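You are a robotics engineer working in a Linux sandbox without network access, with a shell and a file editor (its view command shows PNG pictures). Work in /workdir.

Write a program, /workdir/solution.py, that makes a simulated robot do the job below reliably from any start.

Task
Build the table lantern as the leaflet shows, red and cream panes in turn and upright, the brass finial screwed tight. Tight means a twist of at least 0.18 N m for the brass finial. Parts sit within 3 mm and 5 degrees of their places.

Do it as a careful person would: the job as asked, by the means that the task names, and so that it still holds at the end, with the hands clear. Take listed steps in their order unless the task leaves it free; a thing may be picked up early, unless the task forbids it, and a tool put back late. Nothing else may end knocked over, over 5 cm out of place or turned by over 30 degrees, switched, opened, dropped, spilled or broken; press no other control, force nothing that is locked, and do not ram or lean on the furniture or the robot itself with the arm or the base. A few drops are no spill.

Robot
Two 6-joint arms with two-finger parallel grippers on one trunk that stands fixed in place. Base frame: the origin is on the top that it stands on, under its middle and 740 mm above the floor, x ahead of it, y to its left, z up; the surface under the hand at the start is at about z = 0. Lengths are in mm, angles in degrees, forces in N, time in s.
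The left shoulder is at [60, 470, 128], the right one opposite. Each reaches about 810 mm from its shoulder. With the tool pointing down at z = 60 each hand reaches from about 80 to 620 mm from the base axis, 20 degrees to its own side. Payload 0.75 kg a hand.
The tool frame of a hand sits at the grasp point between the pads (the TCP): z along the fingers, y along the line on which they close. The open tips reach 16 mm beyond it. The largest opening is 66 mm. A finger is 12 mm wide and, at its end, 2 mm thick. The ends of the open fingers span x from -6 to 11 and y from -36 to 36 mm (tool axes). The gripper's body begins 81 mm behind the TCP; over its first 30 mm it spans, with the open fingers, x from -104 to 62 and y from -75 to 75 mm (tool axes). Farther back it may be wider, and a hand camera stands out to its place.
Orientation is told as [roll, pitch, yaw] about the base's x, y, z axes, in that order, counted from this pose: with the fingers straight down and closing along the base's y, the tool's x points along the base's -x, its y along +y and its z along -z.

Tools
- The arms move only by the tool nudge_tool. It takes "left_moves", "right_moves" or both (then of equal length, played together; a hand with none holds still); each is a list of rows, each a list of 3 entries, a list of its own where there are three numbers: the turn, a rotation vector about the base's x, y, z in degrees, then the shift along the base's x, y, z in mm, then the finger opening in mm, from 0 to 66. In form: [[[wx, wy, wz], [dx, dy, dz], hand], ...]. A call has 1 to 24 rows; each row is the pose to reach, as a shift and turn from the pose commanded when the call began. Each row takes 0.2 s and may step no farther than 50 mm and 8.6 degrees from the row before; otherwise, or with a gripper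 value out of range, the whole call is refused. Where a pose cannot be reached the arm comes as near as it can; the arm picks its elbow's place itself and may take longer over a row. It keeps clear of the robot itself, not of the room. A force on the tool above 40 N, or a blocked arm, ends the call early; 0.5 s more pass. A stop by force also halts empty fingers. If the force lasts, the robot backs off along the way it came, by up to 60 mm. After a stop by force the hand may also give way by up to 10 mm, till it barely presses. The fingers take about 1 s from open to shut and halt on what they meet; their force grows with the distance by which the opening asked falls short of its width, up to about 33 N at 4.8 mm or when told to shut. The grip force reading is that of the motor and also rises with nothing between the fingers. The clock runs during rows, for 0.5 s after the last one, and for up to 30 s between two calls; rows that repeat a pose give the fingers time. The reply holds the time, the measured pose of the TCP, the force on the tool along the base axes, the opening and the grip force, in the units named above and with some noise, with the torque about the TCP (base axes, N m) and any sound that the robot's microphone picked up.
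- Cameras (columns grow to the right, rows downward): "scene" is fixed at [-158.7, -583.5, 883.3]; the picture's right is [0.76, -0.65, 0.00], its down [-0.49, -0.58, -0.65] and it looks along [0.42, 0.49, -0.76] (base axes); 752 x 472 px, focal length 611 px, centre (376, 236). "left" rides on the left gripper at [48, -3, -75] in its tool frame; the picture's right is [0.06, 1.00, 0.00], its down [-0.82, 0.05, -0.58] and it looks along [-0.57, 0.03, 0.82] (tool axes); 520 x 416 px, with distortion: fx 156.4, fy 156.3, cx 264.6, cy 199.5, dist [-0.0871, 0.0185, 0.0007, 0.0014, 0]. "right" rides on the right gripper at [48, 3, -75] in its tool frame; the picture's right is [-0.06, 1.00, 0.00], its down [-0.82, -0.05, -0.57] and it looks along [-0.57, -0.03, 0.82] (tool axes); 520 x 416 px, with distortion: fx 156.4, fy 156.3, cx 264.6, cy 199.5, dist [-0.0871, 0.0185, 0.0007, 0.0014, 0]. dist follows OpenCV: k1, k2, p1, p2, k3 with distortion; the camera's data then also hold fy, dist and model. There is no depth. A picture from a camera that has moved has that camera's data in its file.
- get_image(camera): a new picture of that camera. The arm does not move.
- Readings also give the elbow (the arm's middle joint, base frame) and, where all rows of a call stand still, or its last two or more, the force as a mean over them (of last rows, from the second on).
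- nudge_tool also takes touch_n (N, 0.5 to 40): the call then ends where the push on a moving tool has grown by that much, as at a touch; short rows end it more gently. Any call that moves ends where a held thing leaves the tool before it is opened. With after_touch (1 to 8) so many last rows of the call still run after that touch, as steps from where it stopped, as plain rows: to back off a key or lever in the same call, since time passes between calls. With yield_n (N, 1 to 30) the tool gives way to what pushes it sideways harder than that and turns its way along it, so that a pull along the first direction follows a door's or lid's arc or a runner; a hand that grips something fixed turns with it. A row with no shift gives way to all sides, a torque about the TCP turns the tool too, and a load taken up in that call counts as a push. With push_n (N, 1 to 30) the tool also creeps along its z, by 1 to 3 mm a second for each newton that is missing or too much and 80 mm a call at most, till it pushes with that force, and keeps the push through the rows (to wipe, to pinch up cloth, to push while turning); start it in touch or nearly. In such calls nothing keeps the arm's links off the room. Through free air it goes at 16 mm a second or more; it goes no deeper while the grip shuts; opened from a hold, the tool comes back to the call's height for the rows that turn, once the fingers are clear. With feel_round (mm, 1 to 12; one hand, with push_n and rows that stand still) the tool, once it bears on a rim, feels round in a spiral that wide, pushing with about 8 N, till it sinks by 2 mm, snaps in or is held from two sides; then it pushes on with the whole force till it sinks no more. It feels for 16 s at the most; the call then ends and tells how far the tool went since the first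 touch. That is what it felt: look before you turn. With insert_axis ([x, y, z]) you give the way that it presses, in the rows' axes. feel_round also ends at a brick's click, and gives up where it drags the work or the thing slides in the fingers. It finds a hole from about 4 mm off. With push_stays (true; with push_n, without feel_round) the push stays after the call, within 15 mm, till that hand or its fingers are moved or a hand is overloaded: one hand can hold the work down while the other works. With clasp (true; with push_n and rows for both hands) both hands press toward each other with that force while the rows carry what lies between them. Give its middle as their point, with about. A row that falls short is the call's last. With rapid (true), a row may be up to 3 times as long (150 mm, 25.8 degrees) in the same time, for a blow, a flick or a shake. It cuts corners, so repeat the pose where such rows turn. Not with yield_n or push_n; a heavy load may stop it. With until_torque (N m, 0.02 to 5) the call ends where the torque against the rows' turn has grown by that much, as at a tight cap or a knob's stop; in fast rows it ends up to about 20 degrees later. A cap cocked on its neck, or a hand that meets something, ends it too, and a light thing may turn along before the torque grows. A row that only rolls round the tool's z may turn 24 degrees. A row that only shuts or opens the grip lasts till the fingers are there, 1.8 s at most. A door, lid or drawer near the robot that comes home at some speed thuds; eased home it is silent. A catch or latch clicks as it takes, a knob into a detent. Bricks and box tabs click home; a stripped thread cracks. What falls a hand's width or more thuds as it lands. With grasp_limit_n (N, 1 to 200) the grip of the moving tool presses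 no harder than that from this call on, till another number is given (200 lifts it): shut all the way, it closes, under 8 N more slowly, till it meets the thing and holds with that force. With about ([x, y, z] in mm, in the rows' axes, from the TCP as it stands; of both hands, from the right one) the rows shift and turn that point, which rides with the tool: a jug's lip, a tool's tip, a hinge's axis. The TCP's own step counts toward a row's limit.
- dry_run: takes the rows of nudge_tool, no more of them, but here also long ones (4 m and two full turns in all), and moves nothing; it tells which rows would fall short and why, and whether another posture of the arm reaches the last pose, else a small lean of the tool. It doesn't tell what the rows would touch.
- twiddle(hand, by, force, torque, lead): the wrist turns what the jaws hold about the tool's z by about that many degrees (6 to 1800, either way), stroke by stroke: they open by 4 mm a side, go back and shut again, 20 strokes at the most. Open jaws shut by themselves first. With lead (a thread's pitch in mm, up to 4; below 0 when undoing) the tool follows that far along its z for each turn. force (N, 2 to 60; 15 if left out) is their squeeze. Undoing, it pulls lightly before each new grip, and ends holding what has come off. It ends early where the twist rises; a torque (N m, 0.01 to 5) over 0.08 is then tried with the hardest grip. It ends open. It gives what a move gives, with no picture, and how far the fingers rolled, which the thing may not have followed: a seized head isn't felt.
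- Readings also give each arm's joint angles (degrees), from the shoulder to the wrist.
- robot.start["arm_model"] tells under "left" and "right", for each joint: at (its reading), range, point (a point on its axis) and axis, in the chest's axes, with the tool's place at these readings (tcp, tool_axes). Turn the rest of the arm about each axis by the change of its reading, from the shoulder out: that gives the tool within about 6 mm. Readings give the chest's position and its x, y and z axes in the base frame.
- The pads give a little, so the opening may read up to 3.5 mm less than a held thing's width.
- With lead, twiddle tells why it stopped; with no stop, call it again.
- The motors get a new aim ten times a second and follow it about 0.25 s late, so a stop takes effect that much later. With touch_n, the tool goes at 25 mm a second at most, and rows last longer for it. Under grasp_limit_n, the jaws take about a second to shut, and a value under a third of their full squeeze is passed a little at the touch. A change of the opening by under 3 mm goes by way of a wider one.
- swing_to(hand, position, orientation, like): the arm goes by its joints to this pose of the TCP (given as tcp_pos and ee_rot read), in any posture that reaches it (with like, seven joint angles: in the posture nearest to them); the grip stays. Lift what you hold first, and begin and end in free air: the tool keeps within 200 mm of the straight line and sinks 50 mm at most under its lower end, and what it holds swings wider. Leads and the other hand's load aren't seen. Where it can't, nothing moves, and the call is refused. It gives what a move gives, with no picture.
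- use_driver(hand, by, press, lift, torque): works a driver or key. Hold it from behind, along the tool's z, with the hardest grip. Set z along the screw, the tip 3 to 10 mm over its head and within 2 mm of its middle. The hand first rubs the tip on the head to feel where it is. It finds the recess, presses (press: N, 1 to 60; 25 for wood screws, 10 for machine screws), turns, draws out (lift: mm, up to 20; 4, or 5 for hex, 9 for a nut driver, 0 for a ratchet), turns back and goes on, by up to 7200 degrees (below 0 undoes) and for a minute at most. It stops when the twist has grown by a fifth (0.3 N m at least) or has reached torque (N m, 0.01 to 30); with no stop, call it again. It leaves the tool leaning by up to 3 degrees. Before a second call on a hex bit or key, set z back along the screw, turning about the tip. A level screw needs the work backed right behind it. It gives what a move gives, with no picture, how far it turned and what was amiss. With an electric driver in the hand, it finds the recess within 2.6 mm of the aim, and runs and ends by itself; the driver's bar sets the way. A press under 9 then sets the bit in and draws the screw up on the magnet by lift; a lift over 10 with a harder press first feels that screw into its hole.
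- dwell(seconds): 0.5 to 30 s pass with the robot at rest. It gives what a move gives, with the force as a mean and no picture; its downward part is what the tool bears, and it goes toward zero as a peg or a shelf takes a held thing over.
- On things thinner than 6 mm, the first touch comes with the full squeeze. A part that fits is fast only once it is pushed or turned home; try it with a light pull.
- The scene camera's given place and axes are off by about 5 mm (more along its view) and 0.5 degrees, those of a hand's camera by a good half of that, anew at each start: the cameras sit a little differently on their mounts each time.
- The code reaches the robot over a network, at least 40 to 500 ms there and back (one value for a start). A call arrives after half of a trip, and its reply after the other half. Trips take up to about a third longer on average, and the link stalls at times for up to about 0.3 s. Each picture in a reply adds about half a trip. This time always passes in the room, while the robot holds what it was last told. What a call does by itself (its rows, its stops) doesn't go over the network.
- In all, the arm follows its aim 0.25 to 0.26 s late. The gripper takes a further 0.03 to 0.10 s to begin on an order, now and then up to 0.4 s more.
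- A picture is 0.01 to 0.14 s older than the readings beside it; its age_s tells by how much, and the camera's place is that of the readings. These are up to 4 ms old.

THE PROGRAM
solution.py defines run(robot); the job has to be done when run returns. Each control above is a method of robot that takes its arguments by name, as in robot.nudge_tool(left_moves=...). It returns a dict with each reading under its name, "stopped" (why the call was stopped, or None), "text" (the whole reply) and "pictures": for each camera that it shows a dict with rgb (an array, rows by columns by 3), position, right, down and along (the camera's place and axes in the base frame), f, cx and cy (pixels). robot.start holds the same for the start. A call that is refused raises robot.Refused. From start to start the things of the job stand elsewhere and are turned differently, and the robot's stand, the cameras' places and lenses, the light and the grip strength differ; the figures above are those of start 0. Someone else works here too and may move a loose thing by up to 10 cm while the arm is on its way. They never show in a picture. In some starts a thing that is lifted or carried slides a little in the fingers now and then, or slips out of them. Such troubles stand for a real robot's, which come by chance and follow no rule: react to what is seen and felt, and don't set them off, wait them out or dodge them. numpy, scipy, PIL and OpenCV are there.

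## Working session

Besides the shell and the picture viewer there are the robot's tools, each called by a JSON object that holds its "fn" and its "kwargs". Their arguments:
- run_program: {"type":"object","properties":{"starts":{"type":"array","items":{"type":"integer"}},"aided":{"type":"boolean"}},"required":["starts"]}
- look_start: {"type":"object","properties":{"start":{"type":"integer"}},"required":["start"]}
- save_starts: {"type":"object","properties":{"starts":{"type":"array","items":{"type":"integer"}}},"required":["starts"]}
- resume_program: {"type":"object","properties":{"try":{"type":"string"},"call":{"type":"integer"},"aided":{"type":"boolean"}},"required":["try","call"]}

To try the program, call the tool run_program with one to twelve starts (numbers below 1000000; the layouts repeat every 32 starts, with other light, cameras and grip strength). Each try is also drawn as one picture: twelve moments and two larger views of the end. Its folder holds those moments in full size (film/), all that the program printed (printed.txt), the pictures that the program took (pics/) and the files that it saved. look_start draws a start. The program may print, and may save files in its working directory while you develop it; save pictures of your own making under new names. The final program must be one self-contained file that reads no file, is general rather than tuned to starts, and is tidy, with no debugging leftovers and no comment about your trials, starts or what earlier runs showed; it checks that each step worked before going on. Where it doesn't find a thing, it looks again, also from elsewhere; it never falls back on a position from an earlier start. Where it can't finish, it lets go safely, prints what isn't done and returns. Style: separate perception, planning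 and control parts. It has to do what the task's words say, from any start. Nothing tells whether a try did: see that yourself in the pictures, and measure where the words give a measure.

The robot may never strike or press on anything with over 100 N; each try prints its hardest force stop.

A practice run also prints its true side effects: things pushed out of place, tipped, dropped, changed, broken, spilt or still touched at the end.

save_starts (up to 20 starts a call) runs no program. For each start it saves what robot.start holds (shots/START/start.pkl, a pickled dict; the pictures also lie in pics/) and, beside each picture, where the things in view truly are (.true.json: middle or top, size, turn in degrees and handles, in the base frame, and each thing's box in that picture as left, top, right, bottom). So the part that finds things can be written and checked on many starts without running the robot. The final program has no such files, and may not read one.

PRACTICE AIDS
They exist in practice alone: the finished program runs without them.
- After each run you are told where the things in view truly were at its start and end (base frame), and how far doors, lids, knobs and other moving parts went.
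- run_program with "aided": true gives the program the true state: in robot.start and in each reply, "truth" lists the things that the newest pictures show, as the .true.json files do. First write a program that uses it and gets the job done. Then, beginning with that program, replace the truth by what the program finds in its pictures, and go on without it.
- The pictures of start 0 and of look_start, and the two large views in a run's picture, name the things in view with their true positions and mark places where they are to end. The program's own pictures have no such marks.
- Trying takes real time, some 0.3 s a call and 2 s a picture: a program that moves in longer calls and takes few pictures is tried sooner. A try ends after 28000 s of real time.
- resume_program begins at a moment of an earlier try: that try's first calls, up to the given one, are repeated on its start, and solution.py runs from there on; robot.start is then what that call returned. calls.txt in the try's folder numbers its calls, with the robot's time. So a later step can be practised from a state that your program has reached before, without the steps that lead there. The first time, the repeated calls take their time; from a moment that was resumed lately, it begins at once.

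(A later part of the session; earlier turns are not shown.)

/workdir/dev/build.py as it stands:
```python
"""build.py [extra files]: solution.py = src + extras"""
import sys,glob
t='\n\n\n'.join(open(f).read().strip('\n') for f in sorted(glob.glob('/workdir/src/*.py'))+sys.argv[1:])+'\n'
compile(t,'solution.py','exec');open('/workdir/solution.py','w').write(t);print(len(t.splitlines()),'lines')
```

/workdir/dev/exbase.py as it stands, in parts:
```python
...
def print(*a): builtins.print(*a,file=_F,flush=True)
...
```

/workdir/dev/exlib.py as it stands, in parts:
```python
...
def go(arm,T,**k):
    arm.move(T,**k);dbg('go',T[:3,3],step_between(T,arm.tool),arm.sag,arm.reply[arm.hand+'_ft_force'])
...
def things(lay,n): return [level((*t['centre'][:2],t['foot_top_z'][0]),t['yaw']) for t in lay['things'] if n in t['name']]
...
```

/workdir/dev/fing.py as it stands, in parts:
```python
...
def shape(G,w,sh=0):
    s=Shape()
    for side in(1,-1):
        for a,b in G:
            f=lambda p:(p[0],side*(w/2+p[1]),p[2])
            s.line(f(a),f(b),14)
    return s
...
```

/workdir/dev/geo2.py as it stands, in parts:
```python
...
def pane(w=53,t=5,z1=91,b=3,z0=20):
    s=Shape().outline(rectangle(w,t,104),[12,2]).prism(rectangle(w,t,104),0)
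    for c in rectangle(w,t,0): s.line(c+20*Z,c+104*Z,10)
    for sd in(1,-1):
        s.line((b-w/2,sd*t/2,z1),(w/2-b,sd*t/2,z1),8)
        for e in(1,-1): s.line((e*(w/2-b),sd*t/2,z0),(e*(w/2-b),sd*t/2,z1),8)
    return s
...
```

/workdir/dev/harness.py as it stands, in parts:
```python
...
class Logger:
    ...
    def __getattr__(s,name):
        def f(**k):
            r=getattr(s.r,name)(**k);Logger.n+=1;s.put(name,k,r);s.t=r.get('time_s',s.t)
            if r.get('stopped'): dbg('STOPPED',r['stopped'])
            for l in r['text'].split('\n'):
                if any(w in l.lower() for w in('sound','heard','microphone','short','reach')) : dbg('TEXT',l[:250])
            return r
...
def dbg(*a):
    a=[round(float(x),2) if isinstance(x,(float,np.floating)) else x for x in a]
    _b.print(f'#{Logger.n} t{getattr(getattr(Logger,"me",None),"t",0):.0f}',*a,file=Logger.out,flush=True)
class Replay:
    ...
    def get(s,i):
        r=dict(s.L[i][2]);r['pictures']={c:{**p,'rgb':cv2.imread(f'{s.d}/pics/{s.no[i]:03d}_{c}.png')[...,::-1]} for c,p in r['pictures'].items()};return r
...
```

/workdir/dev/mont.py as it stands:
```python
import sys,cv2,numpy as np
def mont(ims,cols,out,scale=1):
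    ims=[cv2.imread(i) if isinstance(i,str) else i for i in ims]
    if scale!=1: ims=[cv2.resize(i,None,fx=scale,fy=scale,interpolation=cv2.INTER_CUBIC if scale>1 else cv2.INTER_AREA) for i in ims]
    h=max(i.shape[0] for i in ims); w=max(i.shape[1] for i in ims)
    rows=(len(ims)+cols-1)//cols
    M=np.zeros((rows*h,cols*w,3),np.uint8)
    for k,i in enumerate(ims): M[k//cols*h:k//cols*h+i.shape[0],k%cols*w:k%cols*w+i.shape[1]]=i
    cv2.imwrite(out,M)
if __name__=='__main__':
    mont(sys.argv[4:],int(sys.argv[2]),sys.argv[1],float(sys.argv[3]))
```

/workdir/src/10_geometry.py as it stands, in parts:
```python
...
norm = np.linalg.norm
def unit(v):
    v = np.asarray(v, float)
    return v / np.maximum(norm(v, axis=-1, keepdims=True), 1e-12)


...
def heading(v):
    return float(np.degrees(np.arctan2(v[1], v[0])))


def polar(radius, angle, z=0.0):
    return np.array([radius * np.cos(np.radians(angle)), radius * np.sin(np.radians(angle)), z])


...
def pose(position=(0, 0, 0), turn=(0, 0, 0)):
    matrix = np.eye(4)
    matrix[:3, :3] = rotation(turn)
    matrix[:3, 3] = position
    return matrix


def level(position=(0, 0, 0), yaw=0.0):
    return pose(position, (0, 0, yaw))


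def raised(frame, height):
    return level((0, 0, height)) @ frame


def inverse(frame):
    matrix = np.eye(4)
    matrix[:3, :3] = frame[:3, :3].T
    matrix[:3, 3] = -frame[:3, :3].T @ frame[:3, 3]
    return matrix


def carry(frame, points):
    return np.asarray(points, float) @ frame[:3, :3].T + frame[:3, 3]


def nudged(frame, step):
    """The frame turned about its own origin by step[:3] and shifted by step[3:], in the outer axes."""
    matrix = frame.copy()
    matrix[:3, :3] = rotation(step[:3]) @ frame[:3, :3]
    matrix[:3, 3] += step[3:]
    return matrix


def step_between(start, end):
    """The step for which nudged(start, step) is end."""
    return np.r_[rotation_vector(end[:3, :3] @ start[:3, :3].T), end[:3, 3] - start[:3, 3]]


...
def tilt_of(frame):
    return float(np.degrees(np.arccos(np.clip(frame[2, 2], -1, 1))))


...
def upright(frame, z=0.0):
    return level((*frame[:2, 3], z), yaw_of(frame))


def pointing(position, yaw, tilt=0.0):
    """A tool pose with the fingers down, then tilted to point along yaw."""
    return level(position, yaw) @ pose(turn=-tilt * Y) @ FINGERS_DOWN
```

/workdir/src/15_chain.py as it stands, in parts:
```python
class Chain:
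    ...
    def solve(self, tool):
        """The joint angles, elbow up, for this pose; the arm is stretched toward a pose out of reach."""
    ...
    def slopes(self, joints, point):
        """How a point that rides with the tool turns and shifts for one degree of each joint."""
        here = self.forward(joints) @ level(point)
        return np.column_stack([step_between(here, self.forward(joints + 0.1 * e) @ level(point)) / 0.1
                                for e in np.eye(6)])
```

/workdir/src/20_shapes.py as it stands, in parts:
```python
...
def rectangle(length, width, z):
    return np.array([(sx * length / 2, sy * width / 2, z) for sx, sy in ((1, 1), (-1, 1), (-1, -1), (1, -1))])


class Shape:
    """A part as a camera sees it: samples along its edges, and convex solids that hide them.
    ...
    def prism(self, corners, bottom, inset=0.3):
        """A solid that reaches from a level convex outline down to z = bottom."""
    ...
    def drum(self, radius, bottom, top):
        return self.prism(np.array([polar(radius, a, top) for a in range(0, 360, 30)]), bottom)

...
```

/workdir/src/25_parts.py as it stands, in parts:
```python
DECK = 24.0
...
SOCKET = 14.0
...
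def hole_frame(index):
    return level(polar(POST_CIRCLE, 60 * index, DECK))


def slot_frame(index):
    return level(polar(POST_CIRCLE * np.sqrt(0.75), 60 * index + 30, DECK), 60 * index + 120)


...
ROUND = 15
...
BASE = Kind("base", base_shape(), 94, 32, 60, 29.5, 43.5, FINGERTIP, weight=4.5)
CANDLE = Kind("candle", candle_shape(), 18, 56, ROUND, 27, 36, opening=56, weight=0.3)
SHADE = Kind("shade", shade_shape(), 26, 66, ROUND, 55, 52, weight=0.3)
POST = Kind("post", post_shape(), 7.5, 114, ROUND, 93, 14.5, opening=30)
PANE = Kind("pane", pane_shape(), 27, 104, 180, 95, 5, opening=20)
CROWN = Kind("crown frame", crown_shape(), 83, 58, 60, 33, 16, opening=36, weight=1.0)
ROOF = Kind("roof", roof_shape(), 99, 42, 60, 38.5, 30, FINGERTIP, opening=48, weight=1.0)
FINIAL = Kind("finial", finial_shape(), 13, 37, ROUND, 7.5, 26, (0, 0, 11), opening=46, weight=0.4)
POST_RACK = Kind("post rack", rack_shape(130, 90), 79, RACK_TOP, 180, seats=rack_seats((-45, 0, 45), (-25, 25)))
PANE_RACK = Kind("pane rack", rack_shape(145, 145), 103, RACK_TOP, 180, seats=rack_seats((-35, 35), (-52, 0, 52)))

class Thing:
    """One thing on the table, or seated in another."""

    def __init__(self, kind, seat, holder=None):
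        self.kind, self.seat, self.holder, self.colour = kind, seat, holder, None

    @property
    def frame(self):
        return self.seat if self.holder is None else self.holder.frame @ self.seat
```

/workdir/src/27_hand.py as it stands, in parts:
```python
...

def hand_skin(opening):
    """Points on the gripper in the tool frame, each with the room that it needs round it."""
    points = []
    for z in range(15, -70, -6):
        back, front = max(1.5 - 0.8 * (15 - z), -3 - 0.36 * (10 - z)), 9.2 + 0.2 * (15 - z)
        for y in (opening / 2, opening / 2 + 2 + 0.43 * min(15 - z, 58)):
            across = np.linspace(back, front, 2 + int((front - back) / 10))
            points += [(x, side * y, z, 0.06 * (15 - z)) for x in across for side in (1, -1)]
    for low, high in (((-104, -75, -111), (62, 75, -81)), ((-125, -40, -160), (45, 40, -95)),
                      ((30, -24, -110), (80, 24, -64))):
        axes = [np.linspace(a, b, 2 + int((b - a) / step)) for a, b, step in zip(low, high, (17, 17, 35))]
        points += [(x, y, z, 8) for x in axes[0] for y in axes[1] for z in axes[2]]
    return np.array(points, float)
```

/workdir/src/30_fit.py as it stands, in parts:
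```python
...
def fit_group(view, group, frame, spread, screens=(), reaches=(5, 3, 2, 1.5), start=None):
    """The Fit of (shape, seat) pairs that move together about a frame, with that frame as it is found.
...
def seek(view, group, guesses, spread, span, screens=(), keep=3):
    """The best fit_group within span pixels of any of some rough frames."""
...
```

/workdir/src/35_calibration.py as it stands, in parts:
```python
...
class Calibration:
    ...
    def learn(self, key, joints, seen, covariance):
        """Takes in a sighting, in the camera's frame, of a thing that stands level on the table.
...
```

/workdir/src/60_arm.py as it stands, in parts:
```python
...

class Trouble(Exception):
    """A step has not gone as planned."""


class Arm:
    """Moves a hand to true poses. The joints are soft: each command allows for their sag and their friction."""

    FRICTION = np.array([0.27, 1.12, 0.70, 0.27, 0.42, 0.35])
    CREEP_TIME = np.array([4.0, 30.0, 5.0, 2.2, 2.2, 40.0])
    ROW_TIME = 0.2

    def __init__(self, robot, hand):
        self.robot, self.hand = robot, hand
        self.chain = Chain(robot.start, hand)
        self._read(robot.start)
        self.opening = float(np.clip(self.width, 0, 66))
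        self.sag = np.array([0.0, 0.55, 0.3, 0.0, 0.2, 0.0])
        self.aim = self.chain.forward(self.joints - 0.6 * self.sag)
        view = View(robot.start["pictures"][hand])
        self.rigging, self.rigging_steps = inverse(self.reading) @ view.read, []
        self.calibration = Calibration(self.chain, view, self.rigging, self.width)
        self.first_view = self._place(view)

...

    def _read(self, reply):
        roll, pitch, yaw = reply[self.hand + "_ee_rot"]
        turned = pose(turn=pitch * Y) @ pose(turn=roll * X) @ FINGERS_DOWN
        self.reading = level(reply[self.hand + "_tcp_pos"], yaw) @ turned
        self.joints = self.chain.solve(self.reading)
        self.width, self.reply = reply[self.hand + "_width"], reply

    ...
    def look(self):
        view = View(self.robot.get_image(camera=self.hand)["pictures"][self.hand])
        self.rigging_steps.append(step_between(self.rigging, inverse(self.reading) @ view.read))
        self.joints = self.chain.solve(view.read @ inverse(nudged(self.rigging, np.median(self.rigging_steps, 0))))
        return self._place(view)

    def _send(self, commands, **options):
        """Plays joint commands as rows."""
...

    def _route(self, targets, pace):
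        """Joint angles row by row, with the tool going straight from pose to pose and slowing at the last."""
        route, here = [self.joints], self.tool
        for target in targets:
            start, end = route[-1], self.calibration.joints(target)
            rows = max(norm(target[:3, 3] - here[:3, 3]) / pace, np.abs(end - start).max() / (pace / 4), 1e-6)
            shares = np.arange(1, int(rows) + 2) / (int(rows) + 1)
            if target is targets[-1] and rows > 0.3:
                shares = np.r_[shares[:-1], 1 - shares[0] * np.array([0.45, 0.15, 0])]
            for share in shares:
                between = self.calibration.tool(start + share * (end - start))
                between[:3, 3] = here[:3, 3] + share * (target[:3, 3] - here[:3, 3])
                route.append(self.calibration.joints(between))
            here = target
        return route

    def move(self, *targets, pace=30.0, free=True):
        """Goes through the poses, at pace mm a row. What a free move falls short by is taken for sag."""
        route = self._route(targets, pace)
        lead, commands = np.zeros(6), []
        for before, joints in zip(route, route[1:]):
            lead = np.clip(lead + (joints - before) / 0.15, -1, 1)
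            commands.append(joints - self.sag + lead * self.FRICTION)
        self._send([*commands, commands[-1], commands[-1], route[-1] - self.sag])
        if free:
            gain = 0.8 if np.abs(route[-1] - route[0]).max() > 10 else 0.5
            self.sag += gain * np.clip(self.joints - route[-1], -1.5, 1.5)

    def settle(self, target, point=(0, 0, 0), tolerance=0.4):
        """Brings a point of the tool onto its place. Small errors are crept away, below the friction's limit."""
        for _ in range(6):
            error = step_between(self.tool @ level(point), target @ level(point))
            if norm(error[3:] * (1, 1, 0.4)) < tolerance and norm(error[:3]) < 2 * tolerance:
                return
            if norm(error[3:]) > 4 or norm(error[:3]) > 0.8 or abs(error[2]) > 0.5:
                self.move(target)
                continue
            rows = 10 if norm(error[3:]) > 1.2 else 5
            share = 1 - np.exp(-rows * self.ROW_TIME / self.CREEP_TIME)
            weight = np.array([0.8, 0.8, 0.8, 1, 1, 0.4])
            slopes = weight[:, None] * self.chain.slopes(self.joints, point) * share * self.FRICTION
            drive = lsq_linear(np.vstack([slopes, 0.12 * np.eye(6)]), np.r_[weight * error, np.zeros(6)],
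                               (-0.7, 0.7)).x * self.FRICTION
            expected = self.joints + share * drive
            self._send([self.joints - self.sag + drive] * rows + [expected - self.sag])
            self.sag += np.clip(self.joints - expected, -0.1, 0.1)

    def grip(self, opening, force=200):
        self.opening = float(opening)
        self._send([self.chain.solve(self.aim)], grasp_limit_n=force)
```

View /workdir/v/a.png

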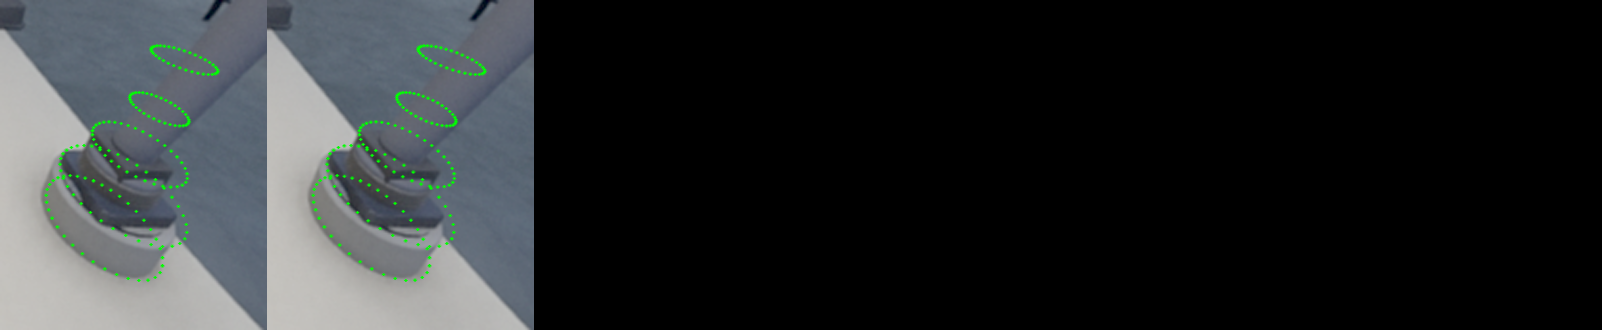

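```bash
cd /workdir; cat > src/50_plan.py <<'E'
# ======================================================================================
# Planning
# ======================================================================================

class Trouble(Exception):
    """A step cannot be planned, or has not gone as planned."""


TILTS = (0, 10, 20, 30, 40, -15, -30)
JOINT_MARGINS = np.array([(10, -10), (6, -6), (30, -8), (95, -95), (120, -4), (8, -8)])
TRAVEL_MARGIN = 14.0
UNWORKABLE = 100.0


class Room:
    """The solids that a hand has to keep clear of."""

    def __init__(self, bodies):
        self.solids = np.concatenate([shape.solids * (1, 1, 1, -1) @ inverse(frame) for shape, frame in bodies])

    def clearance(self, tool, skin, table=True):
        """The least gap, up to 30 mm, between the solids and points (x, y, z, room needed) of the tool."""
        points = np.c_[carry(tool, skin[:, :3]), np.ones(len(skin))]
        middle, half = (points.max(0) + points.min(0)) / 2, np.ptp(points, axis=0) / 2
        near = self.solids[(self.solids @ middle - np.abs(self.solids) @ half).max(1) < 40]
        gaps = (near @ points.T).max(1).min(0, initial=40)
        return min(float(((np.minimum(gaps, points[:, 2]) if table else gaps) - skin[:, 3]).min()), 30.0)


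def strain(arm, tool):
    """What a pose costs the arm: more near full stretch and at the end of the wrist's roll."""
    joints = arm.calibration.joints(tool)
    low, high = (arm.chain.limits + JOINT_MARGINS).T
    if (joints < low).any() or (joints > high).any():
        return UNWORKABLE
    return max(0.0, 55 - joints[2]) / 15 + (joints[5] / 150) ** 2


def within_reach(arm, tool):
    """The pose, with the fingers leaning outward as far as the arm needs them to."""
    axis = unit(np.cross(tool[:3, 3] - arm.chain.shoulder, Z))
    for lean in range(0, 62, 2):
        leaning = nudged(tool, np.r_[lean * axis, 0, 0, 0])
        joints = arm.calibration.joints(leaning)
        if joints[2] > 27 and joints[4] < arm.chain.limits[4, 1] - 2.5:
            return leaning
    raise Trouble(f"a place is beyond the {arm.hand} arm's reach")


def way(arm, start, end, shares):
    """Poses on the straight line between two, turning the way that the joints can go."""
    first, last = arm.calibration.joints(start), arm.calibration.joints(end)
    for share in shares:
        between = arm.calibration.tool(first + share * (last - first))
        between[:3, 3] = start[:3, 3] + share * (end[:3, 3] - start[:3, 3])
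        yield within_reach(arm, between)


def way_length(arm, start, end):
    turn = np.abs(arm.calibration.joints(end) - arm.calibration.joints(start)).max()
    return max(norm(end[:3, 3] - start[:3, 3]), 4 * turn)


def plan_route(arm, goal, skin, room):
    """Poses that lead up, across and down to the goal: as low as is clear, and straight across if possible."""
    start = arm.tool
    hub = arm.chain.shoulder * (1, 0.55, 0) + 200 * X
    roll = (arm.joints[5] + arm.calibration.joints(within_reach(arm, goal))[5]) / 2
    detour = pointing(hub, heading(hub - arm.chain.shoulder) + roll)
    lowest, routes = max(start[2, 3], goal[2, 3]), []
    for corners in ([start, goal], [start, detour, goal]):
        for height in np.arange(lowest, max(lowest, 285) + 1, 15):
            try:
                across = [within_reach(arm, raised(corner, height - corner[2, 3])) for corner in corners]
                gap = min(room.clearance(tool, skin) for a, b in zip(across, across[1:])
                          for tool in way(arm, a, b, np.linspace(0, 1, 2 + int(way_length(arm, a, b) / 20))))
            except Trouble:
                break
            if gap >= TRAVEL_MARGIN:
                return [*across, goal]
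            routes.append((gap, [*across, goal]))
    gap, route = max(routes, key=lambda entry: entry[0], default=(-1, None))
    if gap < 0:
        raise Trouble(f"the {arm.hand} hand has no clear way")
    return route


@functools.cache
def grasps(kind):
    """The ways to hold a thing, as (cost, tool pose in its frame)."""
    yaws = {BASE: (0, 20, 40), CROWN: (0, 20, 40), ROOF: (0, 12, -12)}.get(kind, (0,))
    return [((tilt / 20) ** 2 + (tilt < 0), pointing(kind.grip_height * Z, yaw, tilt) @ level(-np.array(kind.pad)))
            for tilt in TILTS for yaw in yaws]


class Access:
    """For each arm and grasp, the cheapest of the turns that leave a thing at this frame looking the same."""

    def __init__(self, arms, kind, frame, room):
        skin = hand_skin(kind.opening)
        skin = skin[skin[:, 2] < kind.pad[2] - 8]
        turns = np.arange(0, 360, kind.period)
        costs = np.full((len(arms), len(grasps(kind)), len(turns)), UNWORKABLE)
        for a, g, t in np.ndindex(costs.shape):
            tool = frame @ level(yaw=turns[t]) @ grasps(kind)[g][1]
            cost = strain(arms[a], raised(tool, 20))
            if cost < UNWORKABLE:
                gap = room.clearance(tool, skin)
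                if gap > 0:
                    costs[a, g, t] = cost + 12 / (gap + 3) + grasps(kind)[g][0] / 2
        self.costs, self.turns = costs.min(2), turns[costs.argmin(2)]


@dataclass
class Transfer:
    """Which arm takes a thing, by what grasp, and how the thing is turned at its new place."""

    cost: float
    arm: object
    grasp: np.ndarray
    turn: np.ndarray


def plan_transfer(arms, kind, source, target, upright_only=False):
    """The best Transfer between two Accesses."""
    costs = (source.costs + target.costs)[:, :1 if upright_only else None]
    best = np.unravel_index(costs.argmin(), costs.shape)
    return Transfer(costs[best], arms[best[0]], level(yaw=source.turns[best]) @ grasps(kind)[best[1]][1],
                    level(yaw=target.turns[best] - source.turns[best]))


def reach_cost(chain, points, height, along=None):
    """A rough cost of working at many points. The tool may tilt outward, or only along a given direction."""
    offset, rise = (points - chain.shoulder)[..., :2], height - chain.shoulder[2]
    distance = norm(offset, axis=-1)
    lever = distance if along is None else np.abs((offset * along[..., :2]).sum(-1))
    costs = []
    for stretch in (0, 0.5, 1):
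        span = (chain.upper + chain.fore) * (0.925 + 0.05 * stretch)
        excess = (distance ** 2 + rise ** 2 + chain.hand ** 2 - span ** 2) / (2 * chain.hand)
        tilt = np.degrees(np.arctan2(lever, -rise) - np.arccos(np.clip(excess / np.hypot(lever, rise), -1, 1)))
        costs.append(stretch + np.where(excess < -rise, 0, np.where(tilt < 40, (tilt / 20) ** 2, 10)))
    return np.min(costs, 0)


def footprint_gaps(points, thing):
    """The distances on the table from many points to a thing."""
    planes = thing.kind.shape.solids[0]
    sides = planes[planes[:, 2] == 0]
    return (carry(inverse(upright(thing.frame)), points) @ sides[:, :3].T - sides[:, 3]).max(-1)


def table_grid(step):
    return np.array([(x, y, 0.0) for x in range(40, 460, step) for y in range(-400, 401, step)])


def plan_site(arms, bench):
    """Where to stand the base so that the arms reach all its holes and slots with the parts that go there."""
    base, rest = bench.one(BASE), [thing for thing in bench.loose() if thing.kind is not BASE]
    points = table_grid(10)
    points = points[(norm(points, axis=1) > 185) & (points[:, 0] < base.frame[0, 3] + 30) & (abs(points[:, 1]) < 220)]
    sites = np.array([upright(base.frame)] + [level(point, yaw) for point in points for yaw in range(0, 60, 10)])
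    centres = sites[:, :3, 3]

    def carrying(thing, seat, along=False):
        frames, height = sites @ seat, thing.kind.grip_height + 30
        return np.min([np.maximum(
            reach_cost(arm.chain, thing.frame[:3, 3], height, thing.frame[:3, 0] if along else None),
            reach_cost(arm.chain, frames[:, :3, 3], seat[2, 3] + height, frames[:, :3, 0] if along else None))
            for arm in arms], 0)

    cost = 1.0 * (np.arange(len(sites)) > 0) + norm(centres - centres[0], axis=1) / 300
    cost += np.clip(215 - norm(centres, axis=1), 0, None) / 30
    cost += sum(carrying(bench.one(POST), seat) for seat in SEATS[POST]) / 2
    cost += sum(carrying(bench.one(kind), SEATS[kind][0]) for kind in (CROWN, ROOF))
    cost += 3 * np.min([reach_cost(arm.chain, centres, SEATS[FINIAL][0][2, 3] + 40) for arm in arms], 0)
    panes = [[[carrying(pane, seat, True) for seat in SEATS[PANE]] for pane in bench.all(PANE) if pane.colour == colour]
             for colour in PANE_COLOURS]
    cost += np.min([sum(np.min([sum(pane[slot] for pane, slot in zip(alike, slots))
                                for slots in itertools.permutations(range((first + index) % 2, 6, 2))], 0)
                        for index, alike in enumerate(panes)) for first in (0, 1)], 0)
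    for thing in rest:
        gaps = footprint_gaps(centres, thing) - BASE.radius
        if thing.kind in SMALL:
            cost += 1.5 * (gaps < SMALL[thing.kind])
        else:
            cost[1:] += UNWORKABLE * (gaps[1:] < 10) + np.clip(25 - gaps[1:], 0, None) / 30
    return sites[cost.argmin()]


def plan_spots(arms, bench, thing, site, count=6):
    """Free places on the table to stand a small thing on, well away from the lantern's site; the best first."""
    points = table_grid(20)
    gaps = np.min([footprint_gaps(points, other) for other in bench.loose() if other is not thing], 0)
    gaps = np.min([gaps, norm(points, axis=1) - 110, norm(points - site[:3, 3], axis=1) - 150,
                   bench.far_limit - 50 - points[:, 0],
                   *(norm((points - arm.chain.shoulder)[:, :2], axis=1) - 170 for arm in arms)], 0)
    reach = np.array([reach_cost(arm.chain, points, 60) for arm in arms])
    fetch, deliver = (np.array([[reach_cost(arm.chain, frame[:3, 3], height)] for arm in arms])
                      for frame, height in ((thing.frame, 60), (site, SEATS[thing.kind][0][2, 3] + 40)))
    cost = np.maximum(reach, fetch).min(0) + 3 * np.maximum(reach, deliver).min(0)
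    cost += 60 / np.clip(gaps - thing.kind.radius, 0.1, 70) + norm(points - thing.frame[:3, 3], axis=1) / 800
    spots = []
    for index in np.argsort(cost):
        if gaps[index] > thing.kind.radius + 15 and all(norm(points[index] - spot[:3, 3]) > 50 for spot in spots):
            spots.append(level(points[index]))
            if len(spots) == count:
                break
    return spots
E
cat >> src/25_parts.py <<'E'
E
python - <<'E'
p='src/25_parts.py';s=open(p).read()
s=s.replace('''

class Thing:''','''PANE_COLOURS = ("red", "cream")
# The small things, with the room that each needs beside the base in order to be picked up when its turn comes.
SMALL = {CANDLE: 15, SHADE: 15, FINIAL: 75}

# Where the parts belong, in the base's frame.
SEATS = {CANDLE: [level(DECK * Z)], SHADE: [level(DECK * Z)],
         POST: [raised(hole_frame(index), -SOCKET) for index in range(6)],
         PANE: [raised(slot_frame(index), -SOCKET) for index in range(6)],
         CROWN: [level(114.5 * Z)], ROOF: [level(120 * Z)], FINIAL: [level(162 * Z)]}


class Thing:''')
open(p,'w').write(s)
p='src/27_hand.py';s=open(p).read();s=s.replace('def hand_skin','@functools.cache\ndef hand_skin');open(p,'w').write(s)
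p='src/60_arm.py';s=open(p).read()
s=s.replace('''class Trouble(Exception):
    """A step has not gone as planned."""


''','')
a=s.index('    def _route');b=s.index('    def move')
s=s[:a]+'''    def _route(self, targets, pace):
        """Joint angles row by row, with the tool going straight from pose to pose and slowing at each."""
        route, here = [self.joints], self.tool
        for index, target in enumerate(within_reach(self, target) for target in targets):
            length = way_length(self, here, target)
            if length < 1.5 and index + 1 < len(targets):
                continue
            rows = int(length / pace) + 1
            shares = np.arange(1, rows + 1) / rows
            if length / rows > 4:
                shares = np.r_[shares[:-1], 1 - np.array([0.45, 0.15, 0]) / rows]
            route += [self.calibration.joints(tool) for tool in way(self, here, target, shares)]
            here = target
        return route

    def _command(self, joints):
        """The command under which the joints rest at these angles, bearing the load."""
        levers = self.chain.slopes(joints, (0, 0, 0))[5] if self.load else 0
        return joints - self.sag + self.load * self.SOFTNESS * levers

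'''+s[b:]
s=s.replace('joints - self.sag + lead','self._command(joints) + lead').replace('route[-1] - self.sag])','self._command(route[-1])])').replace('[self.joints - self.sag + drive] * rows + [expected - self.sag]','[self._command(self.joints) + drive] * rows + [self._command(expected)]')
s=s.replace('    ROW_TIME = 0.2\n','    SOFTNESS = np.array([0.04, 0.04, 0.02, 0.05, 0.05, 0.0])\n    ROW_TIME = 0.2\n').replace("        self.sag = np.array","        self.load = 0.0\n        self.sag = np.array")
s=s.replace('''    def _read(self''','''    frame = tool

    def _read(self''')
open(p,'w').write(s)
E
cat > src/45_bench.py <<'E'
# ======================================================================================
# Perception: keeping track of the things
# ======================================================================================

STANDING_SPREAD = np.array([0.3, 0.3, 3, 4, 4, 0.8])
MEMBER_SPREAD = np.array([1, 1, 1, 1, 1, 0.6])
HELD_SPREAD = np.array([0.6, 1.5, 1.0, 1.0, 0.4, 1.2])
PLAIN = 0.3  # The least quality of a fit that counts as seeing the thing.


class Bench:
    """All the things of the job, and where they were last seen."""

    def __init__(self, start):
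        self.things = []
        self.far_limit = 600.0
        self.mast = [(Shape().drum(55, 0, 65).drum(35, 0, 110).drum(25, 0, 600), np.eye(4))]

    def all(self, kind):
        return [thing for thing in self.things if thing.kind is kind]

    def one(self, kind):
        return next(iter(self.all(kind)), None)

    def held_by(self, holder):
        return [thing for thing in self.things if thing.holder is holder]

    def loose(self):
        return self.held_by(None)

    def bodies(self, *without):
        return [(thing.kind.shape, thing.frame) for thing in self.things if thing not in without]

    def obstacles(self, *without):
        """The bodies, the camera's mast and whatever stands behind the things."""
        backdrop = Shape().prism(rectangle(200, 2000, 600) + 100 * X, -100)
        return [*self.bodies(*without), *self.mast, (backdrop, pose(self.far_limit * X, 15 * Y))]

    def track(self, view, thing, span=8):
        """Follows a thing that stands on the table, or in a rack, from where it was; tells if it is seen there."""
        root = thing.holder or thing
        members = self.held_by(root) if root.kind.seats else []
        group = [(root.kind.shape, np.eye(4))] + [(member.kind.shape, member.seat) for member in members]
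        spread = STANDING_SPREAD * (1, 1, 0.01 if root.kind.period == ROUND else 1, 1, 1, 1)
        fit = seek(view, group, [upright(root.frame)], spread, span, self.bodies(root, *members))
        dbg('track', root.kind.name, fit.quality, len(fit.support), step_between(root.frame, fit.frame)); keep(view, fit)  #DBG
        if fit.quality < PLAIN:
            return False
        root.seat = fit.frame
        if thing in members:
            fit = fit_group(view, [(thing.kind.shape, np.eye(4))], thing.frame, MEMBER_SPREAD, self.bodies(thing))
            dbg('track', thing.kind.name, fit.quality, len(fit.support), fit.x); keep(view, fit)  #DBG
            if fit.quality < PLAIN:
                return False
            thing.seat = inverse(root.frame) @ fit.frame
        return True

    def track_held(self, view, thing):
        """Measures how a thing sits in the fingers; tells if it is seen there."""
        pad = thing.holder.frame @ level(thing.kind.pad)
        group = [(thing.kind.shape, inverse(pad) @ thing.frame)]
        fits = [fit_group(view, group, raised(pad, -slip), HELD_SPREAD, self.bodies(thing), (3, 2, 1.5))
                for slip in (0, 3, 6, 10)]
        fit = max(fits, key=lambda fit: fit.quality + 0.04 * (fit is fits[0]))
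        dbg('held', thing.kind.name, fit.quality, len(fit.support), step_between(np.eye(4), inverse(pad) @ fit.frame)); keep(view, fit)  #DBG
        if fit.quality < PLAIN:
            return False
        thing.seat = inverse(thing.holder.frame) @ fit.frame @ group[0][1]
        return True
E
cat > src/70_hands.py <<'E'
# ======================================================================================
# Control: taking and placing
# ======================================================================================

# How far above its seat a part first meets what guides it there.
ENTRY = {CANDLE: 8, SHADE: 8, POST: SOCKET, PANE: SOCKET, CROWN: 9.5, ROOF: 10, FINIAL: 10}


class Hands:
    """Both arms. One works at a time, while the other waits at its own side."""

    def __init__(self, robot, bench):
        self.bench = bench
        self.arms = [Arm(robot, hand) for hand in ("left", "right")]
        self.parked = set()

    def _go(self, arm, goal):
        held = self.bench.held_by(arm)
        skins = [np.c_[carry(thing.seat, thing.kind.shape.skin), np.zeros(len(thing.kind.shape.skin))] for thing in held]
        skin = np.vstack([hand_skin(round(max(arm.width, arm.opening))), *skins])
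        arm.move(*plan_route(arm, goal, skin, Room(self.bench.obstacles(*held))))
        dbg('went', arm.hand, goal[:3, 3], step_between(goal, arm.tool), arm.sag)  #DBG

    def park(self, arm):
        if arm not in self.parked:
            self._go(arm, pointing(arm.chain.shoulder * (1, 0.95, 0) + (240, 0, 240), 0))
            self.parked.add(arm)

    def travel(self, arm, goal):
        for other in self.arms:
            if other is not arm:
                self.park(other)
        self.parked.discard(arm)
        self._go(arm, goal)

    def _see(self, arm, thing):
        if not self.bench.track(arm.look(), thing):
            raise Trouble(f"the {thing.kind.name} is not where it was")

    def _watch(self, arm, thing, holder=None):
        view = arm.look()
        if arm.width < thing.kind.grip_width - 3.6 or not self.bench.track_held(view, thing):
            raise Trouble(f"the {thing.kind.name} is no longer in the fingers")
        if holder and not self.bench.track(view, holder):
            dbg('base unseen')  #DBG

    def take(self, thing, transfer):
        arm, kind = transfer.arm, thing.kind

        def above(height):
            return raised(thing.frame @ transfer.grasp, height)

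        clear = kind.height - kind.grip_height + 25
        arm.opening = kind.opening
        self.travel(arm, above(clear))
        self._see(arm, thing)
        arm.move(above(clear - 5), above(4 if kind.pad[2] > 8 else 0), pace=12)
        self._see(arm, thing)
        arm.settle(above(0), kind.pad, 0.5)
        dbg('grasp', step_between(above(0), arm.tool))  #DBG
        arm.grip(0)
        dbg('width', arm.width, step_between(above(0), arm.tool))  #DBG
        thing.holder, thing.seat = arm, inverse(transfer.grasp)
        arm.load = kind.weight
        arm.move(raised(arm.tool, 30), pace=6, free=False)
        self._watch(arm, thing)

    def _let_go(self, arm, thing, holder, seat):
        arm.load = 0.0
        arm.relax()
        arm.grip(thing.kind.opening)
        thing.holder, thing.seat = holder, seat
        arm.move(raised(arm.tool, thing.kind.height - thing.kind.grip_height + 25), pace=12, free=False)

    def stand(self, thing, spot):
        arm = thing.holder
        self.travel(arm, raised(spot, 20) @ inverse(thing.seat))
        self._watch(arm, thing)
        arm.move(raised(spot, 5) @ inverse(thing.seat), pace=6)
        arm.move(raised(spot, -2) @ inverse(thing.seat), pace=3, free=False)
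        dbg('stood', step_between(spot, thing.frame))  #DBG
        self._let_go(arm, thing, None, upright(thing.frame))
        self._see(arm, thing)

    def fit(self, thing, base, seat):
        arm, kind, entry = thing.holder, thing.kind, ENTRY[thing.kind]

        def above(height, aside=0.0):
            return base.frame @ seat @ level((0, aside, height)) @ inverse(thing.seat)

        def offset():
            return step_between(np.eye(4), inverse(base.frame @ seat) @ thing.frame)

        clear, aside = {SHADE: 72, ROOF: 65}.get(kind, entry + 18), 0.0
        if kind is PANE:
            aside = min((18, -22), key=lambda aside: strain(arm, above(clear + 30, aside)) + 0.3 * (aside > 0))
        self.travel(arm, above(clear, aside))
        self._watch(arm, thing, base)
        arm.move(above(clear - 3, aside), *([above(entry + 7)] if aside else []), above(entry + 4), pace=8)
        self._watch(arm, thing, base)
        arm.settle(above(entry + 2), thing.seat[:3, 3], 0.3)
        dbg('hover', offset())  #DBG
        self._watch(arm, thing, base)
        arm.settle(above(entry + 2), thing.seat[:3, 3], 0.3)
        dbg('hover', offset())  #DBG
        arm.move(above(entry - 4), pace=2, free=False)
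        dbg('probe', offset(), arm.reply[arm.hand + '_ft_force'])  #DBG
        if offset()[5] > entry - 2:
            self._watch(arm, thing, base)
            r = arm.robot.nudge_tool(**{arm.hand + '_moves': [[[0, 0, 0], [0, 0, 0], 0]] * 3}, push_n=4, feel_round=3, insert_axis=[0, 0, -1])
            arm._read(r); arm.aim = arm.reading
            dbg('feel', offset(), r['text'][:400])  #DBG
        arm.move(above(-3), pace=3, free=False)
        dbg('down', offset(), arm.reply[arm.hand + '_ft_force'])  #DBG
        arm.press(6)
        dbg('press', offset(), arm.reply[arm.hand + '_ft_force'])  #DBG
        self._watch(arm, thing, base)
        dbg('SEATED', kind.name, offset())  #DBG
        if kind is FINIAL:
            arm.relax()
            r = arm.robot.twiddle(hand=arm.hand, by=1800, lead=2, torque=0.25)
            arm._read(r); arm.aim = arm.reading
            dbg('twiddle', offset(), r['text'])  #DBG
        self._let_go(arm, thing, base, seat)
        arm.look()
E
cat >> src/60_arm.py <<'E'

    def relax(self):
        """Stops pushing against whatever the hand touches."""
        self._send([self._command(self.joints)])

    def press(self, force):
        """Pushes down with about this many N beyond the friction."""
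        levers = self.chain.slopes(self.joints, (0, 0, 0))[5]
        push = -force * self.SOFTNESS * levers - self.FRICTION * np.clip(levers / 3, -1, 1)
        self._send([self._command(self.joints) + share * push for share in (0.5, 0.75, 1, 1)])
E
cat > src/80_job.py <<'E'
# ======================================================================================
# The job
# ======================================================================================

class Job:
    def __init__(self, robot):
        self.bench = Bench(robot.start)
        self.hands = Hands(robot, self.bench)
        self.arms = self.hands.arms

    def _access(self, kind, frame, *without):
        return Access(self.arms, kind, frame, Room(self.bench.obstacles(*without)))

    def _transfer(self, thing, source, target, upright_only=False):
        ends = [self._access(thing.kind, frame, thing) for frame in (source, target)]
        return plan_transfer(self.arms, thing.kind, *ends, upright_only)

    def shift(self, thing, spots):
        for spot in spots:
            transfer = self._transfer(thing, thing.frame, spot)
            if transfer.cost < UNWORKABLE:
                dbg('SHIFT', thing.kind.name, spot[:2, 3], transfer.arm.hand, transfer.cost, 180 - tilt_of(transfer.grasp))  #DBG
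                self.hands.take(thing, transfer)
                return self.hands.stand(thing, spot @ transfer.turn)
        raise Trouble(f"no hand can move the {thing.kind.name}")

    def set_out(self):
        base, site = self.bench.one(BASE), plan_site(self.arms, self.bench)
        moving = norm(step_between(upright(base.frame), site)) > 0.1
        for kind, needed in SMALL.items():
            thing = self.bench.one(kind)
            if footprint_gaps(site[:3, 3], thing) - BASE.radius < needed and (moving or kind is FINIAL):
                self.shift(thing, plan_spots(self.arms, self.bench, thing, site))
        if moving:
            self.shift(base, [site])

    def _choose(self, kind):
        """The next part of a kind, its seat and its Transfer, such that the rest of them can follow."""
        base = self.bench.one(BASE)
        fitted = [thing for thing in self.bench.all(kind) if thing.holder is base]
        waiting = [thing for thing in self.bench.all(kind) if thing.holder is not base]
        taken = {int(np.argmin([norm((seat - thing.seat)[:, 3]) for seat in SEATS[kind]])): thing for thing in fitted}
        free = [index for index in range(len(SEATS[kind])) if index not in taken]
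        sources = [self._access(kind, thing.frame, thing) for thing in waiting]
        targets = {index: self._access(kind, base.frame @ SEATS[kind][index]) for index in free}
        transfers = {(thing, index): plan_transfer(self.arms, kind, source, targets[index], kind is FINIAL)
                     for thing, source in zip(waiting, sources) for index in free}

        def in_turn(pairs):
            pairs = [*pairs, *((thing, index) for index, thing in taken.items())]
            return kind is not PANE or len({(PANE_COLOURS.index(thing.colour) + index) % 2 for thing, index in pairs}) == 1

        pairings = filter(in_turn, (list(zip(waiting, order)) for order in itertools.permutations(free, len(waiting))))
        pairs = min(pairings, key=lambda pairs: sum(transfers[pair].cost for pair in pairs))
        thing, index = min(pairs, key=lambda pair: transfers[pair].cost)
        return thing, SEATS[kind][index], transfers[thing, index]

    def add(self, kind):
        base = self.bench.one(BASE)
        thing, seat, transfer = self._choose(kind)
        if transfer.cost >= UNWORKABLE and kind in SMALL:
            self.shift(thing, plan_spots(self.arms, self.bench, thing, base.frame))
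            thing, seat, transfer = self._choose(kind)
        dbg('ADD', kind.name, thing.frame[:2, 3], (base.frame @ seat)[:2, 3], transfer.arm.hand, transfer.cost, 180 - tilt_of(transfer.grasp))  #DBG
        if transfer.cost >= UNWORKABLE:
            raise Trouble(f"no hand can bring the {kind.name} to its place")
        self.hands.take(thing, transfer)
        self.hands.fit(thing, base, seat @ transfer.turn)


ORDER = [CANDLE, SHADE, *[POST] * 6, *[PANE] * 6, CROWN, ROOF, FINIAL]
E
cat >> dev/harness.py <<'E'
KEPT=[]
def keep(view,fit):
    if Logger.out is not None and isinstance(Logger.me,Logger):
        with open('fits.pkl','ab') as f: _pk.dump((Logger.n,fit.edges.pixels.astype('f4'),fit.support.astype('f4')),f)
def fill(bench,lay,finial,base=None):
    T=lambda n:[level((*t['centre'][:2],t['foot_top_z'][0]),t['yaw']) for t in lay['things'] if n in t['name']]
    B=bench.things;B.append(Thing(BASE,level((*lay['base'],0),30) if base is None else base))
    for k,n in((CANDLE,'candle'),(SHADE,'shade'),(CROWN,'crown'),(ROOF,'roof')): B.append(Thing(k,T(n)[0]))
    B.append(Thing(FINIAL,level((*finial,0))))
    for rk,k,n in((POST_RACK,POST,'post'),(PANE_RACK,PANE,'pane')):
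        P=T(n);l=carry(inverse(P[0]),[p[:3,3] for p in P]);r=Thing(rk,upright(P[0]@level((l.min(0)+l.max(0))/2)));B.append(r)
        for s in rk.seats:
            t=Thing(k,s,r);B.append(t)
            if k is PANE: t.colour='red' if min(norm((t.frame-p)[:2,3]) for p in T('red'))<9 else 'cream'
    bench.far_limit=max(t.frame[0,3] for t in B)+70
E
cat > dev/simplan.py <<'E'
from lib import *
import lib
LAY=pickle.load(open('dev/lay.pkl','rb'));st=pickle.load(open('shots/0/start.pkl','rb'))
class R: start=st
out=[]
def d(*a):
    if a[0]=='ADD': out.append(f'{a[1][:2]}{a[4][0].upper()}{a[6]:.0f}'+(f'({a[5]:.0f})' if a[5]>5 else ''))
    if a[0]=='SHIFT': out.append(f'>{a[1][:2]}{a[3][0].upper()}{a[5]:.0f}{a[2].astype(int)}')
lib.dbg=d
def mv(s,*t,pace=30,free=True):
    r=np.array(s._route(t,pace));lo,hi=s.chain.limits.T
    if (r<lo).any() or (r>hi).any() or np.abs(np.diff(r,axis=0)).max()>20: out.append('LIMIT!')
    s.joints=r[-1];s.width=s.opening
Arm.move=mv;Arm.settle=lambda s,t,*a:mv(s,t);Arm.look=Arm.relax=lambda s:None;Arm.press=lambda s,f:None
def gr(s,o,force=200): s.opening=s.width=o
Arm.grip=gr;Hands._see=Hands._watch=lambda *a:None
R.twiddle=lambda **k:(_ for _ in ()).throw(Trouble('ok'))
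rng=np.random.default_rng(int(sys.argv[3]))
for s in range(int(sys.argv[1]),int(sys.argv[2])):
    t=time.time();j=Job(R);out.clear()
    while True:
        f=rng.uniform((-50,-330),(LAY[s]['base'][0]+230,540));j.bench.things=[];fill(j.bench,LAY[s],f)
        if min(footprint_gaps(np.r_[f,0],o) for o in j.bench.loose() if o.kind is not FINIAL)>28 and norm(f)>90 and min(norm(f-[60,y]) for y in(470,-470))>160: break
    try:
        j.set_out()
        for k in ORDER: j.add(k)
    except Trouble as e: out.append(str(e))
    print(s,f.astype(int),*out,f'{time.time()-t:.0f}s',flush=True)
E
(python dev/simplan.py 0 16 0 > v/o1 2>&1 & python dev/simplan.py 16 32 1 > v/o2 2>&1; wait); cat v/o1 v/o2
```

```text
0 [298 -95] >fiR0[ 280 -300] >baL0[220 -20] caL15 shR0 poL0 poL0 poL0 poL0 poL10 poL10 paR0 paR0 paR0 paR0 paR0 paR10 crL10 roR0 fiR0 ok 13s
1 [ -26 -315] >baL0[190  10] caL0 shR0 poL0 poL0 poL0 poL0 poL0 poL10 paR0 the right hand has no clear way 9s
2 [313 304] >shL0[ 60 200] >baL10[200   0] caL20 shL0 poL0 poL0 poL0 poL0 poL10 poL10 paR0 paR0 paR0 paR10 paR10 paR10 crL0 roR20 fiL0 ok 13s
3 [272 483] >baR0[210 -10] caL20 shR20 poL0 poL0 poL0 poL0 poL10 poL10 paR0 paR0 paR0 paR10 paR10 paR10 crL0 roR0 fiL0 ok 10s
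4 [ 427 -327] >baL0[210 -10] caL0 shL0 poL0 poL0 poL0 poL0 poL10 poL10 paR0 paR0 paR0 paR10 paR10 paR10 crL0 roR0 fiR0 ok 11s
5 [120  37] >fiR0[  40 -180] >baR0[210 -20] caL0 shR0 poL0 poL0 poL0 poL0 poL10 poL10 paR0 paR0 paR0 paR0 paR0 paR0 crL0 roR0 fiR0 ok 11s
6 [ -32 -221] >baL0[210 -10] caR10 shR0 poL0 poL0 poL0 poL0 poL10 poL10 paR0 paR0 paR0 paR10 paR10 paR10 crL0 roR0 fiR0 ok 9s
7 [314 233] >baL0[210 -10] caL15 shL20 poL0 poL0 poL0 poL0 poL10 poL10 paR0 paR0 paR0 paR10 paR10 paR10 crL0 roR0 fiL0 ok 11s
8 [279   3] >fiL0[ 40 220] >baL0[200  80] caL0 shL0 poL0 poL0 poL0 poL0 poL0 poL0 paL10 paR10 paR10 paL10 paL20 paR30 crL10 roR20 fiL0 ok 13s
9 [490 523] >baL0[210  10] caL0 shR0 poL0 poL0 poL0 poL0 poL10 poL10 paR0 paR0 paR0 the right hand has no clear way 9s
10 [320 235] >baL0[210  20] caL0 shR0 poL0 poL0 poL0 poL0 poL0 poL10 paR0 paR0 paR10 paR0 paR10 paL20 crL0 roR10 fiL0 ok 11s
11 [ 24 297] >baL0[240 -10] caL0 shL0 poL0 poL0 poL0 poL0 poL10 poL10 paR0 paR0 paR0 paR0 paR10 paR0 crL10 roR0 fiL0 ok 8s
12 [ 83 212] >caR10[ 400 -280] >baL0[210  30] caR0 shL0 poL0 poL0 poL0 poL0 poL0 poL10 paR0 paR0 paR10 paR0 paR10 paL20 crL0 roR10 fiL0 ok 8s
13 [  0 174] >baL0[210  40] caL0 shR0 poL0 poL0 poL0 poL0 poL0 poL0 paR0 paR0 paR0 paR10 paR10 paL10 crL0 roR10 fiL0 ok 9s
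14 [120 254] >baL0[260  60] caL0 shL10 poL0 poL0 poL0 poL0 poL0 poL0 paR0 paR0 paR10 paR10 paL10 paL20 crL0 roR20 fiL0 ok 8s
15 [257 476] >baL0[200 -10] caL0 shR0 poL0 poL0 poL0 poL0 poL10 poL10 paR0 paR0 paR0 paR10 paR10 paR10 crL0 roR0 fiL0 ok 9s
16 [110  38] >fiR15[ 320 -340] >baL0[210 -20] caL0 shL0 poL0 poL0 poL0 poL0 poL10 poL10 paR0 paR0 paR0 paR0 paR0 paR0 crL10 roR0 fiR0 ok 9s
17 [364  26] >baR0[190 -30] caL0 shR0 poL0 poL0 poL0 poL0 poL10 poL10 paR0 the right hand has no clear way 7s
18 [ 252 -306] >baL0[180 120] caL0 shL0 poL0 poL0 poL0 poL0 poL0 poL0 paL0 paL0 paR10 paL10 paL10 paL0 crL0 roR20 >fiR0[360   0] fiL0 ok 9s
19 [110  64] >fiL0[120 220] >baL0[210   0] caL10 shR0 poL0 poL0 poL0 poL10 poL0 poL10 paR0 paR0 paR0 paR10 paR0 paR0 crL0 roR0 fiL0 ok 9s
20 [  72 -101] >baL0[230   0] caL0 shR30 poL0 poL0 poL0 poL0 poL10 poL10 paR0 paR0 paR0 paR0 paR10 paR10 crL0 roR10 fiR0 ok 11s
21 [223 523] >baL0[210   0] caL0 shR10 poL0 poL0 poL0 poL10 poL0 poL10 paR0 paR0 paR0 paR0 paR10 paR0 crL0 roR0 fiL0 ok 9s
22 [236 -89] >fiR15[ 320 -340] >baL0[210 -20] caL0 shL0 poL0 poL0 poL0 poL0 poL10 poL10 paR0 paR0 paR0 paR0 paR0 paR0 crL10 roR0 fiR0 ok 9s
23 [327 345] >shR0[ 360 -340] >baL0[210 -10] caL0 shR0 poL0 poL0 poL0 poL0 poL10 poL10 paR0 paR0 paR0 paR10 paR10 paR10 crL0 roR10 fiL0 ok 10s
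24 [280 468] >caR0[  40 -200] >baL0[210 -20] caR0 shL20 poL0 poL0 poL0 poL0 poL10 poL10 paR0 paR0 paR0 paR0 paR0 paR0 crL10 roR0 fiL0 ok 10s
25 [-30 129] caL0 shR0 poL0 poL0 poL0 poL0 poL10 poL10 paR0 paR0 paR0 paR0 paR10 paR10 crL0 roR0 fiL0 ok 8s
26 [328 411] >baL0[220 -10] caL0 shR20 poL0 poL0 poL0 poL10 poL0 poL10 paR0 paR0 paR0 the right hand has no clear way 8s
27 [441 113] >baL10[150 110] caL0 shR10 poL0 poL0 poL0 poL0 poL0 poL0 paL0 paL0 paL0 paR10 paR10 the right hand has no clear way 8s
28 [341 354] >shL0[ 40 200] >baL0[200 -10] caL10 shL0 poL0 poL0 poL0 poL0 poL10 poL10 paR0 paR0 paR0 paR10 paR10 paR10 crL0 roR0 fiL0 ok 8s
29 [  40 -259] >baL0[190   0] caL0 shL0 poL0 poL0 poL0 poL10 poL0 poL10 paR0 paR0 the right hand has no clear way 7s
30 [467  80] >baL0[210   0] caL0 shL0 poL0 poL0 poL0 poL10 poL0 poL10 paR0 paR0 paR0 paR0 paR10 paR0 crL0 roR0 fiL0 ok 7s
31 [388 -84] >baL0[220   0] caL0 shR0 the right hand has no clear way 1s
```

```bash
cd /workdir; cat >> dev/harness.py <<'E'
def _names(): return {k:v for k,v in globals().items() if isinstance(v,(Kind,type)) and not k.startswith('_')}
def checkpoint(job,step):
    ids={id(v):k for k,v in _names().items()}
    class P(_pk.Pickler):
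        def persistent_id(s,o): return 'robot' if isinstance(o,(Logger,Replay)) else 'none' if isinstance(o,View) else ids.get(id(o))
    with open(f'ck{Logger.n}.pkl','wb') as f: P(f).dump((job,step,Logger.n))
    dbg('CHECKPOINT',step)
def restore(path,robot):
    class U(_pk.Unpickler):
        def persistent_load(s,k): return robot if k=='robot' else None if k=='none' else _names()[k]
    job,step,Logger.n=U(open(path,'rb')).load();return job,step
E
cat > dev/ex11.py <<'E'
SHOTS=[]
def shot(a,name,W):
    v=a.look();SHOTS.append((name,Logger.n,a.hand,v.pose,v.clear,W,a.tool));_pk.dump(SHOTS,open('shots.pkl','wb'));return v
def main(robot):
    if 'arm_model' not in robot.start or robot.start['time_s']>1:
        job,step=restore(open('/workdir/dev/resume.txt').read().strip(),robot)
    else:
        job=Job(robot);step=0
        c=[t for t in robot.start['truth'] if t['name']=='green roof'][0]['centre']
        lay=[l for l in _pk.load(open('/workdir/dev/lay.pkl','rb')).values() if any(t['centre']==c for t in l['things'])][0]
        fill(job.bench,lay,(0,0));base=job.bench.one(BASE);g=robot.r.get_image
        for a in job.arms[::-1]:
            W=base.frame;h=heading(W[:3,3]-a.chain.shoulder);c=W[:3,3]*(1,1,0)
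            for dy,z,t in[(0,150,10),(-70,140,0),(70,140,0)]:
                job.hands.travel(a,pointing(c+polar(15,h+dy,z)-polar(15,h),h+dy,t));v=a.look()
                f=seek(v,[(BASE.shape,np.eye(4))],[W@level(yaw=y) for y in(-6,0,6)],(5,5,5,15,15,15),30);T=inverse(v.pose)@f.frame
                if f.quality>.5: a.calibration.learn(0,a.joints,T,f.covariance);W=upright(a.tool@a.calibration.mount@T)
                dbg('cal',f.quality,W[:3,3])
            a.W=W
            for x,yaw in((450,0),(260,0),(80,0)):
                job.hands.travel(a,pointing((x,a.chain.shoulder[1]*.48,220),yaw));shot(a,'survey',None)
                for t in Logger.last.get('truth',[]):
                    if 'finial' in t['name']: job.bench.one(FINIAL).seat=level((*t['centre'][:2],0));dbg('finial',t['centre'])
        base.seat=W;job.hands.park(a);robot.get_image(camera='scene')
        A=np.array([s*np.cross(Z,a.W[:3,3]-a.chain.shoulder)[:2]*np.pi/180 for a,s in zip(job.arms,(1,-1))]).T
        x=np.linalg.solve(A.T@A+np.eye(2)*3,A.T@(job.arms[0].W-job.arms[1].W)[:2,3]);dbg('waists',x)
        checkpoint(job,0)
    for i in range(step,len(ORDER)+1):
        job.add(ORDER[i-1]) if i else job.set_out()
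        checkpoint(job,i+1)
    for a in job.arms: job.hands.park(a)
def run(robot):
    robot=Logger(robot)
    try: main(robot)
    except Exception: dbg(_tb.format_exc());print('experiment ended early')
E
sed -i 's/Logger.n+=1;s.put(name,k,r);/Logger.n+=1;Logger.last=r;s.put(name,k,r);/' dev/harness.py
python dev/build.py dev/harness.py dev/ex11.py
```

```text
1405 lines
```

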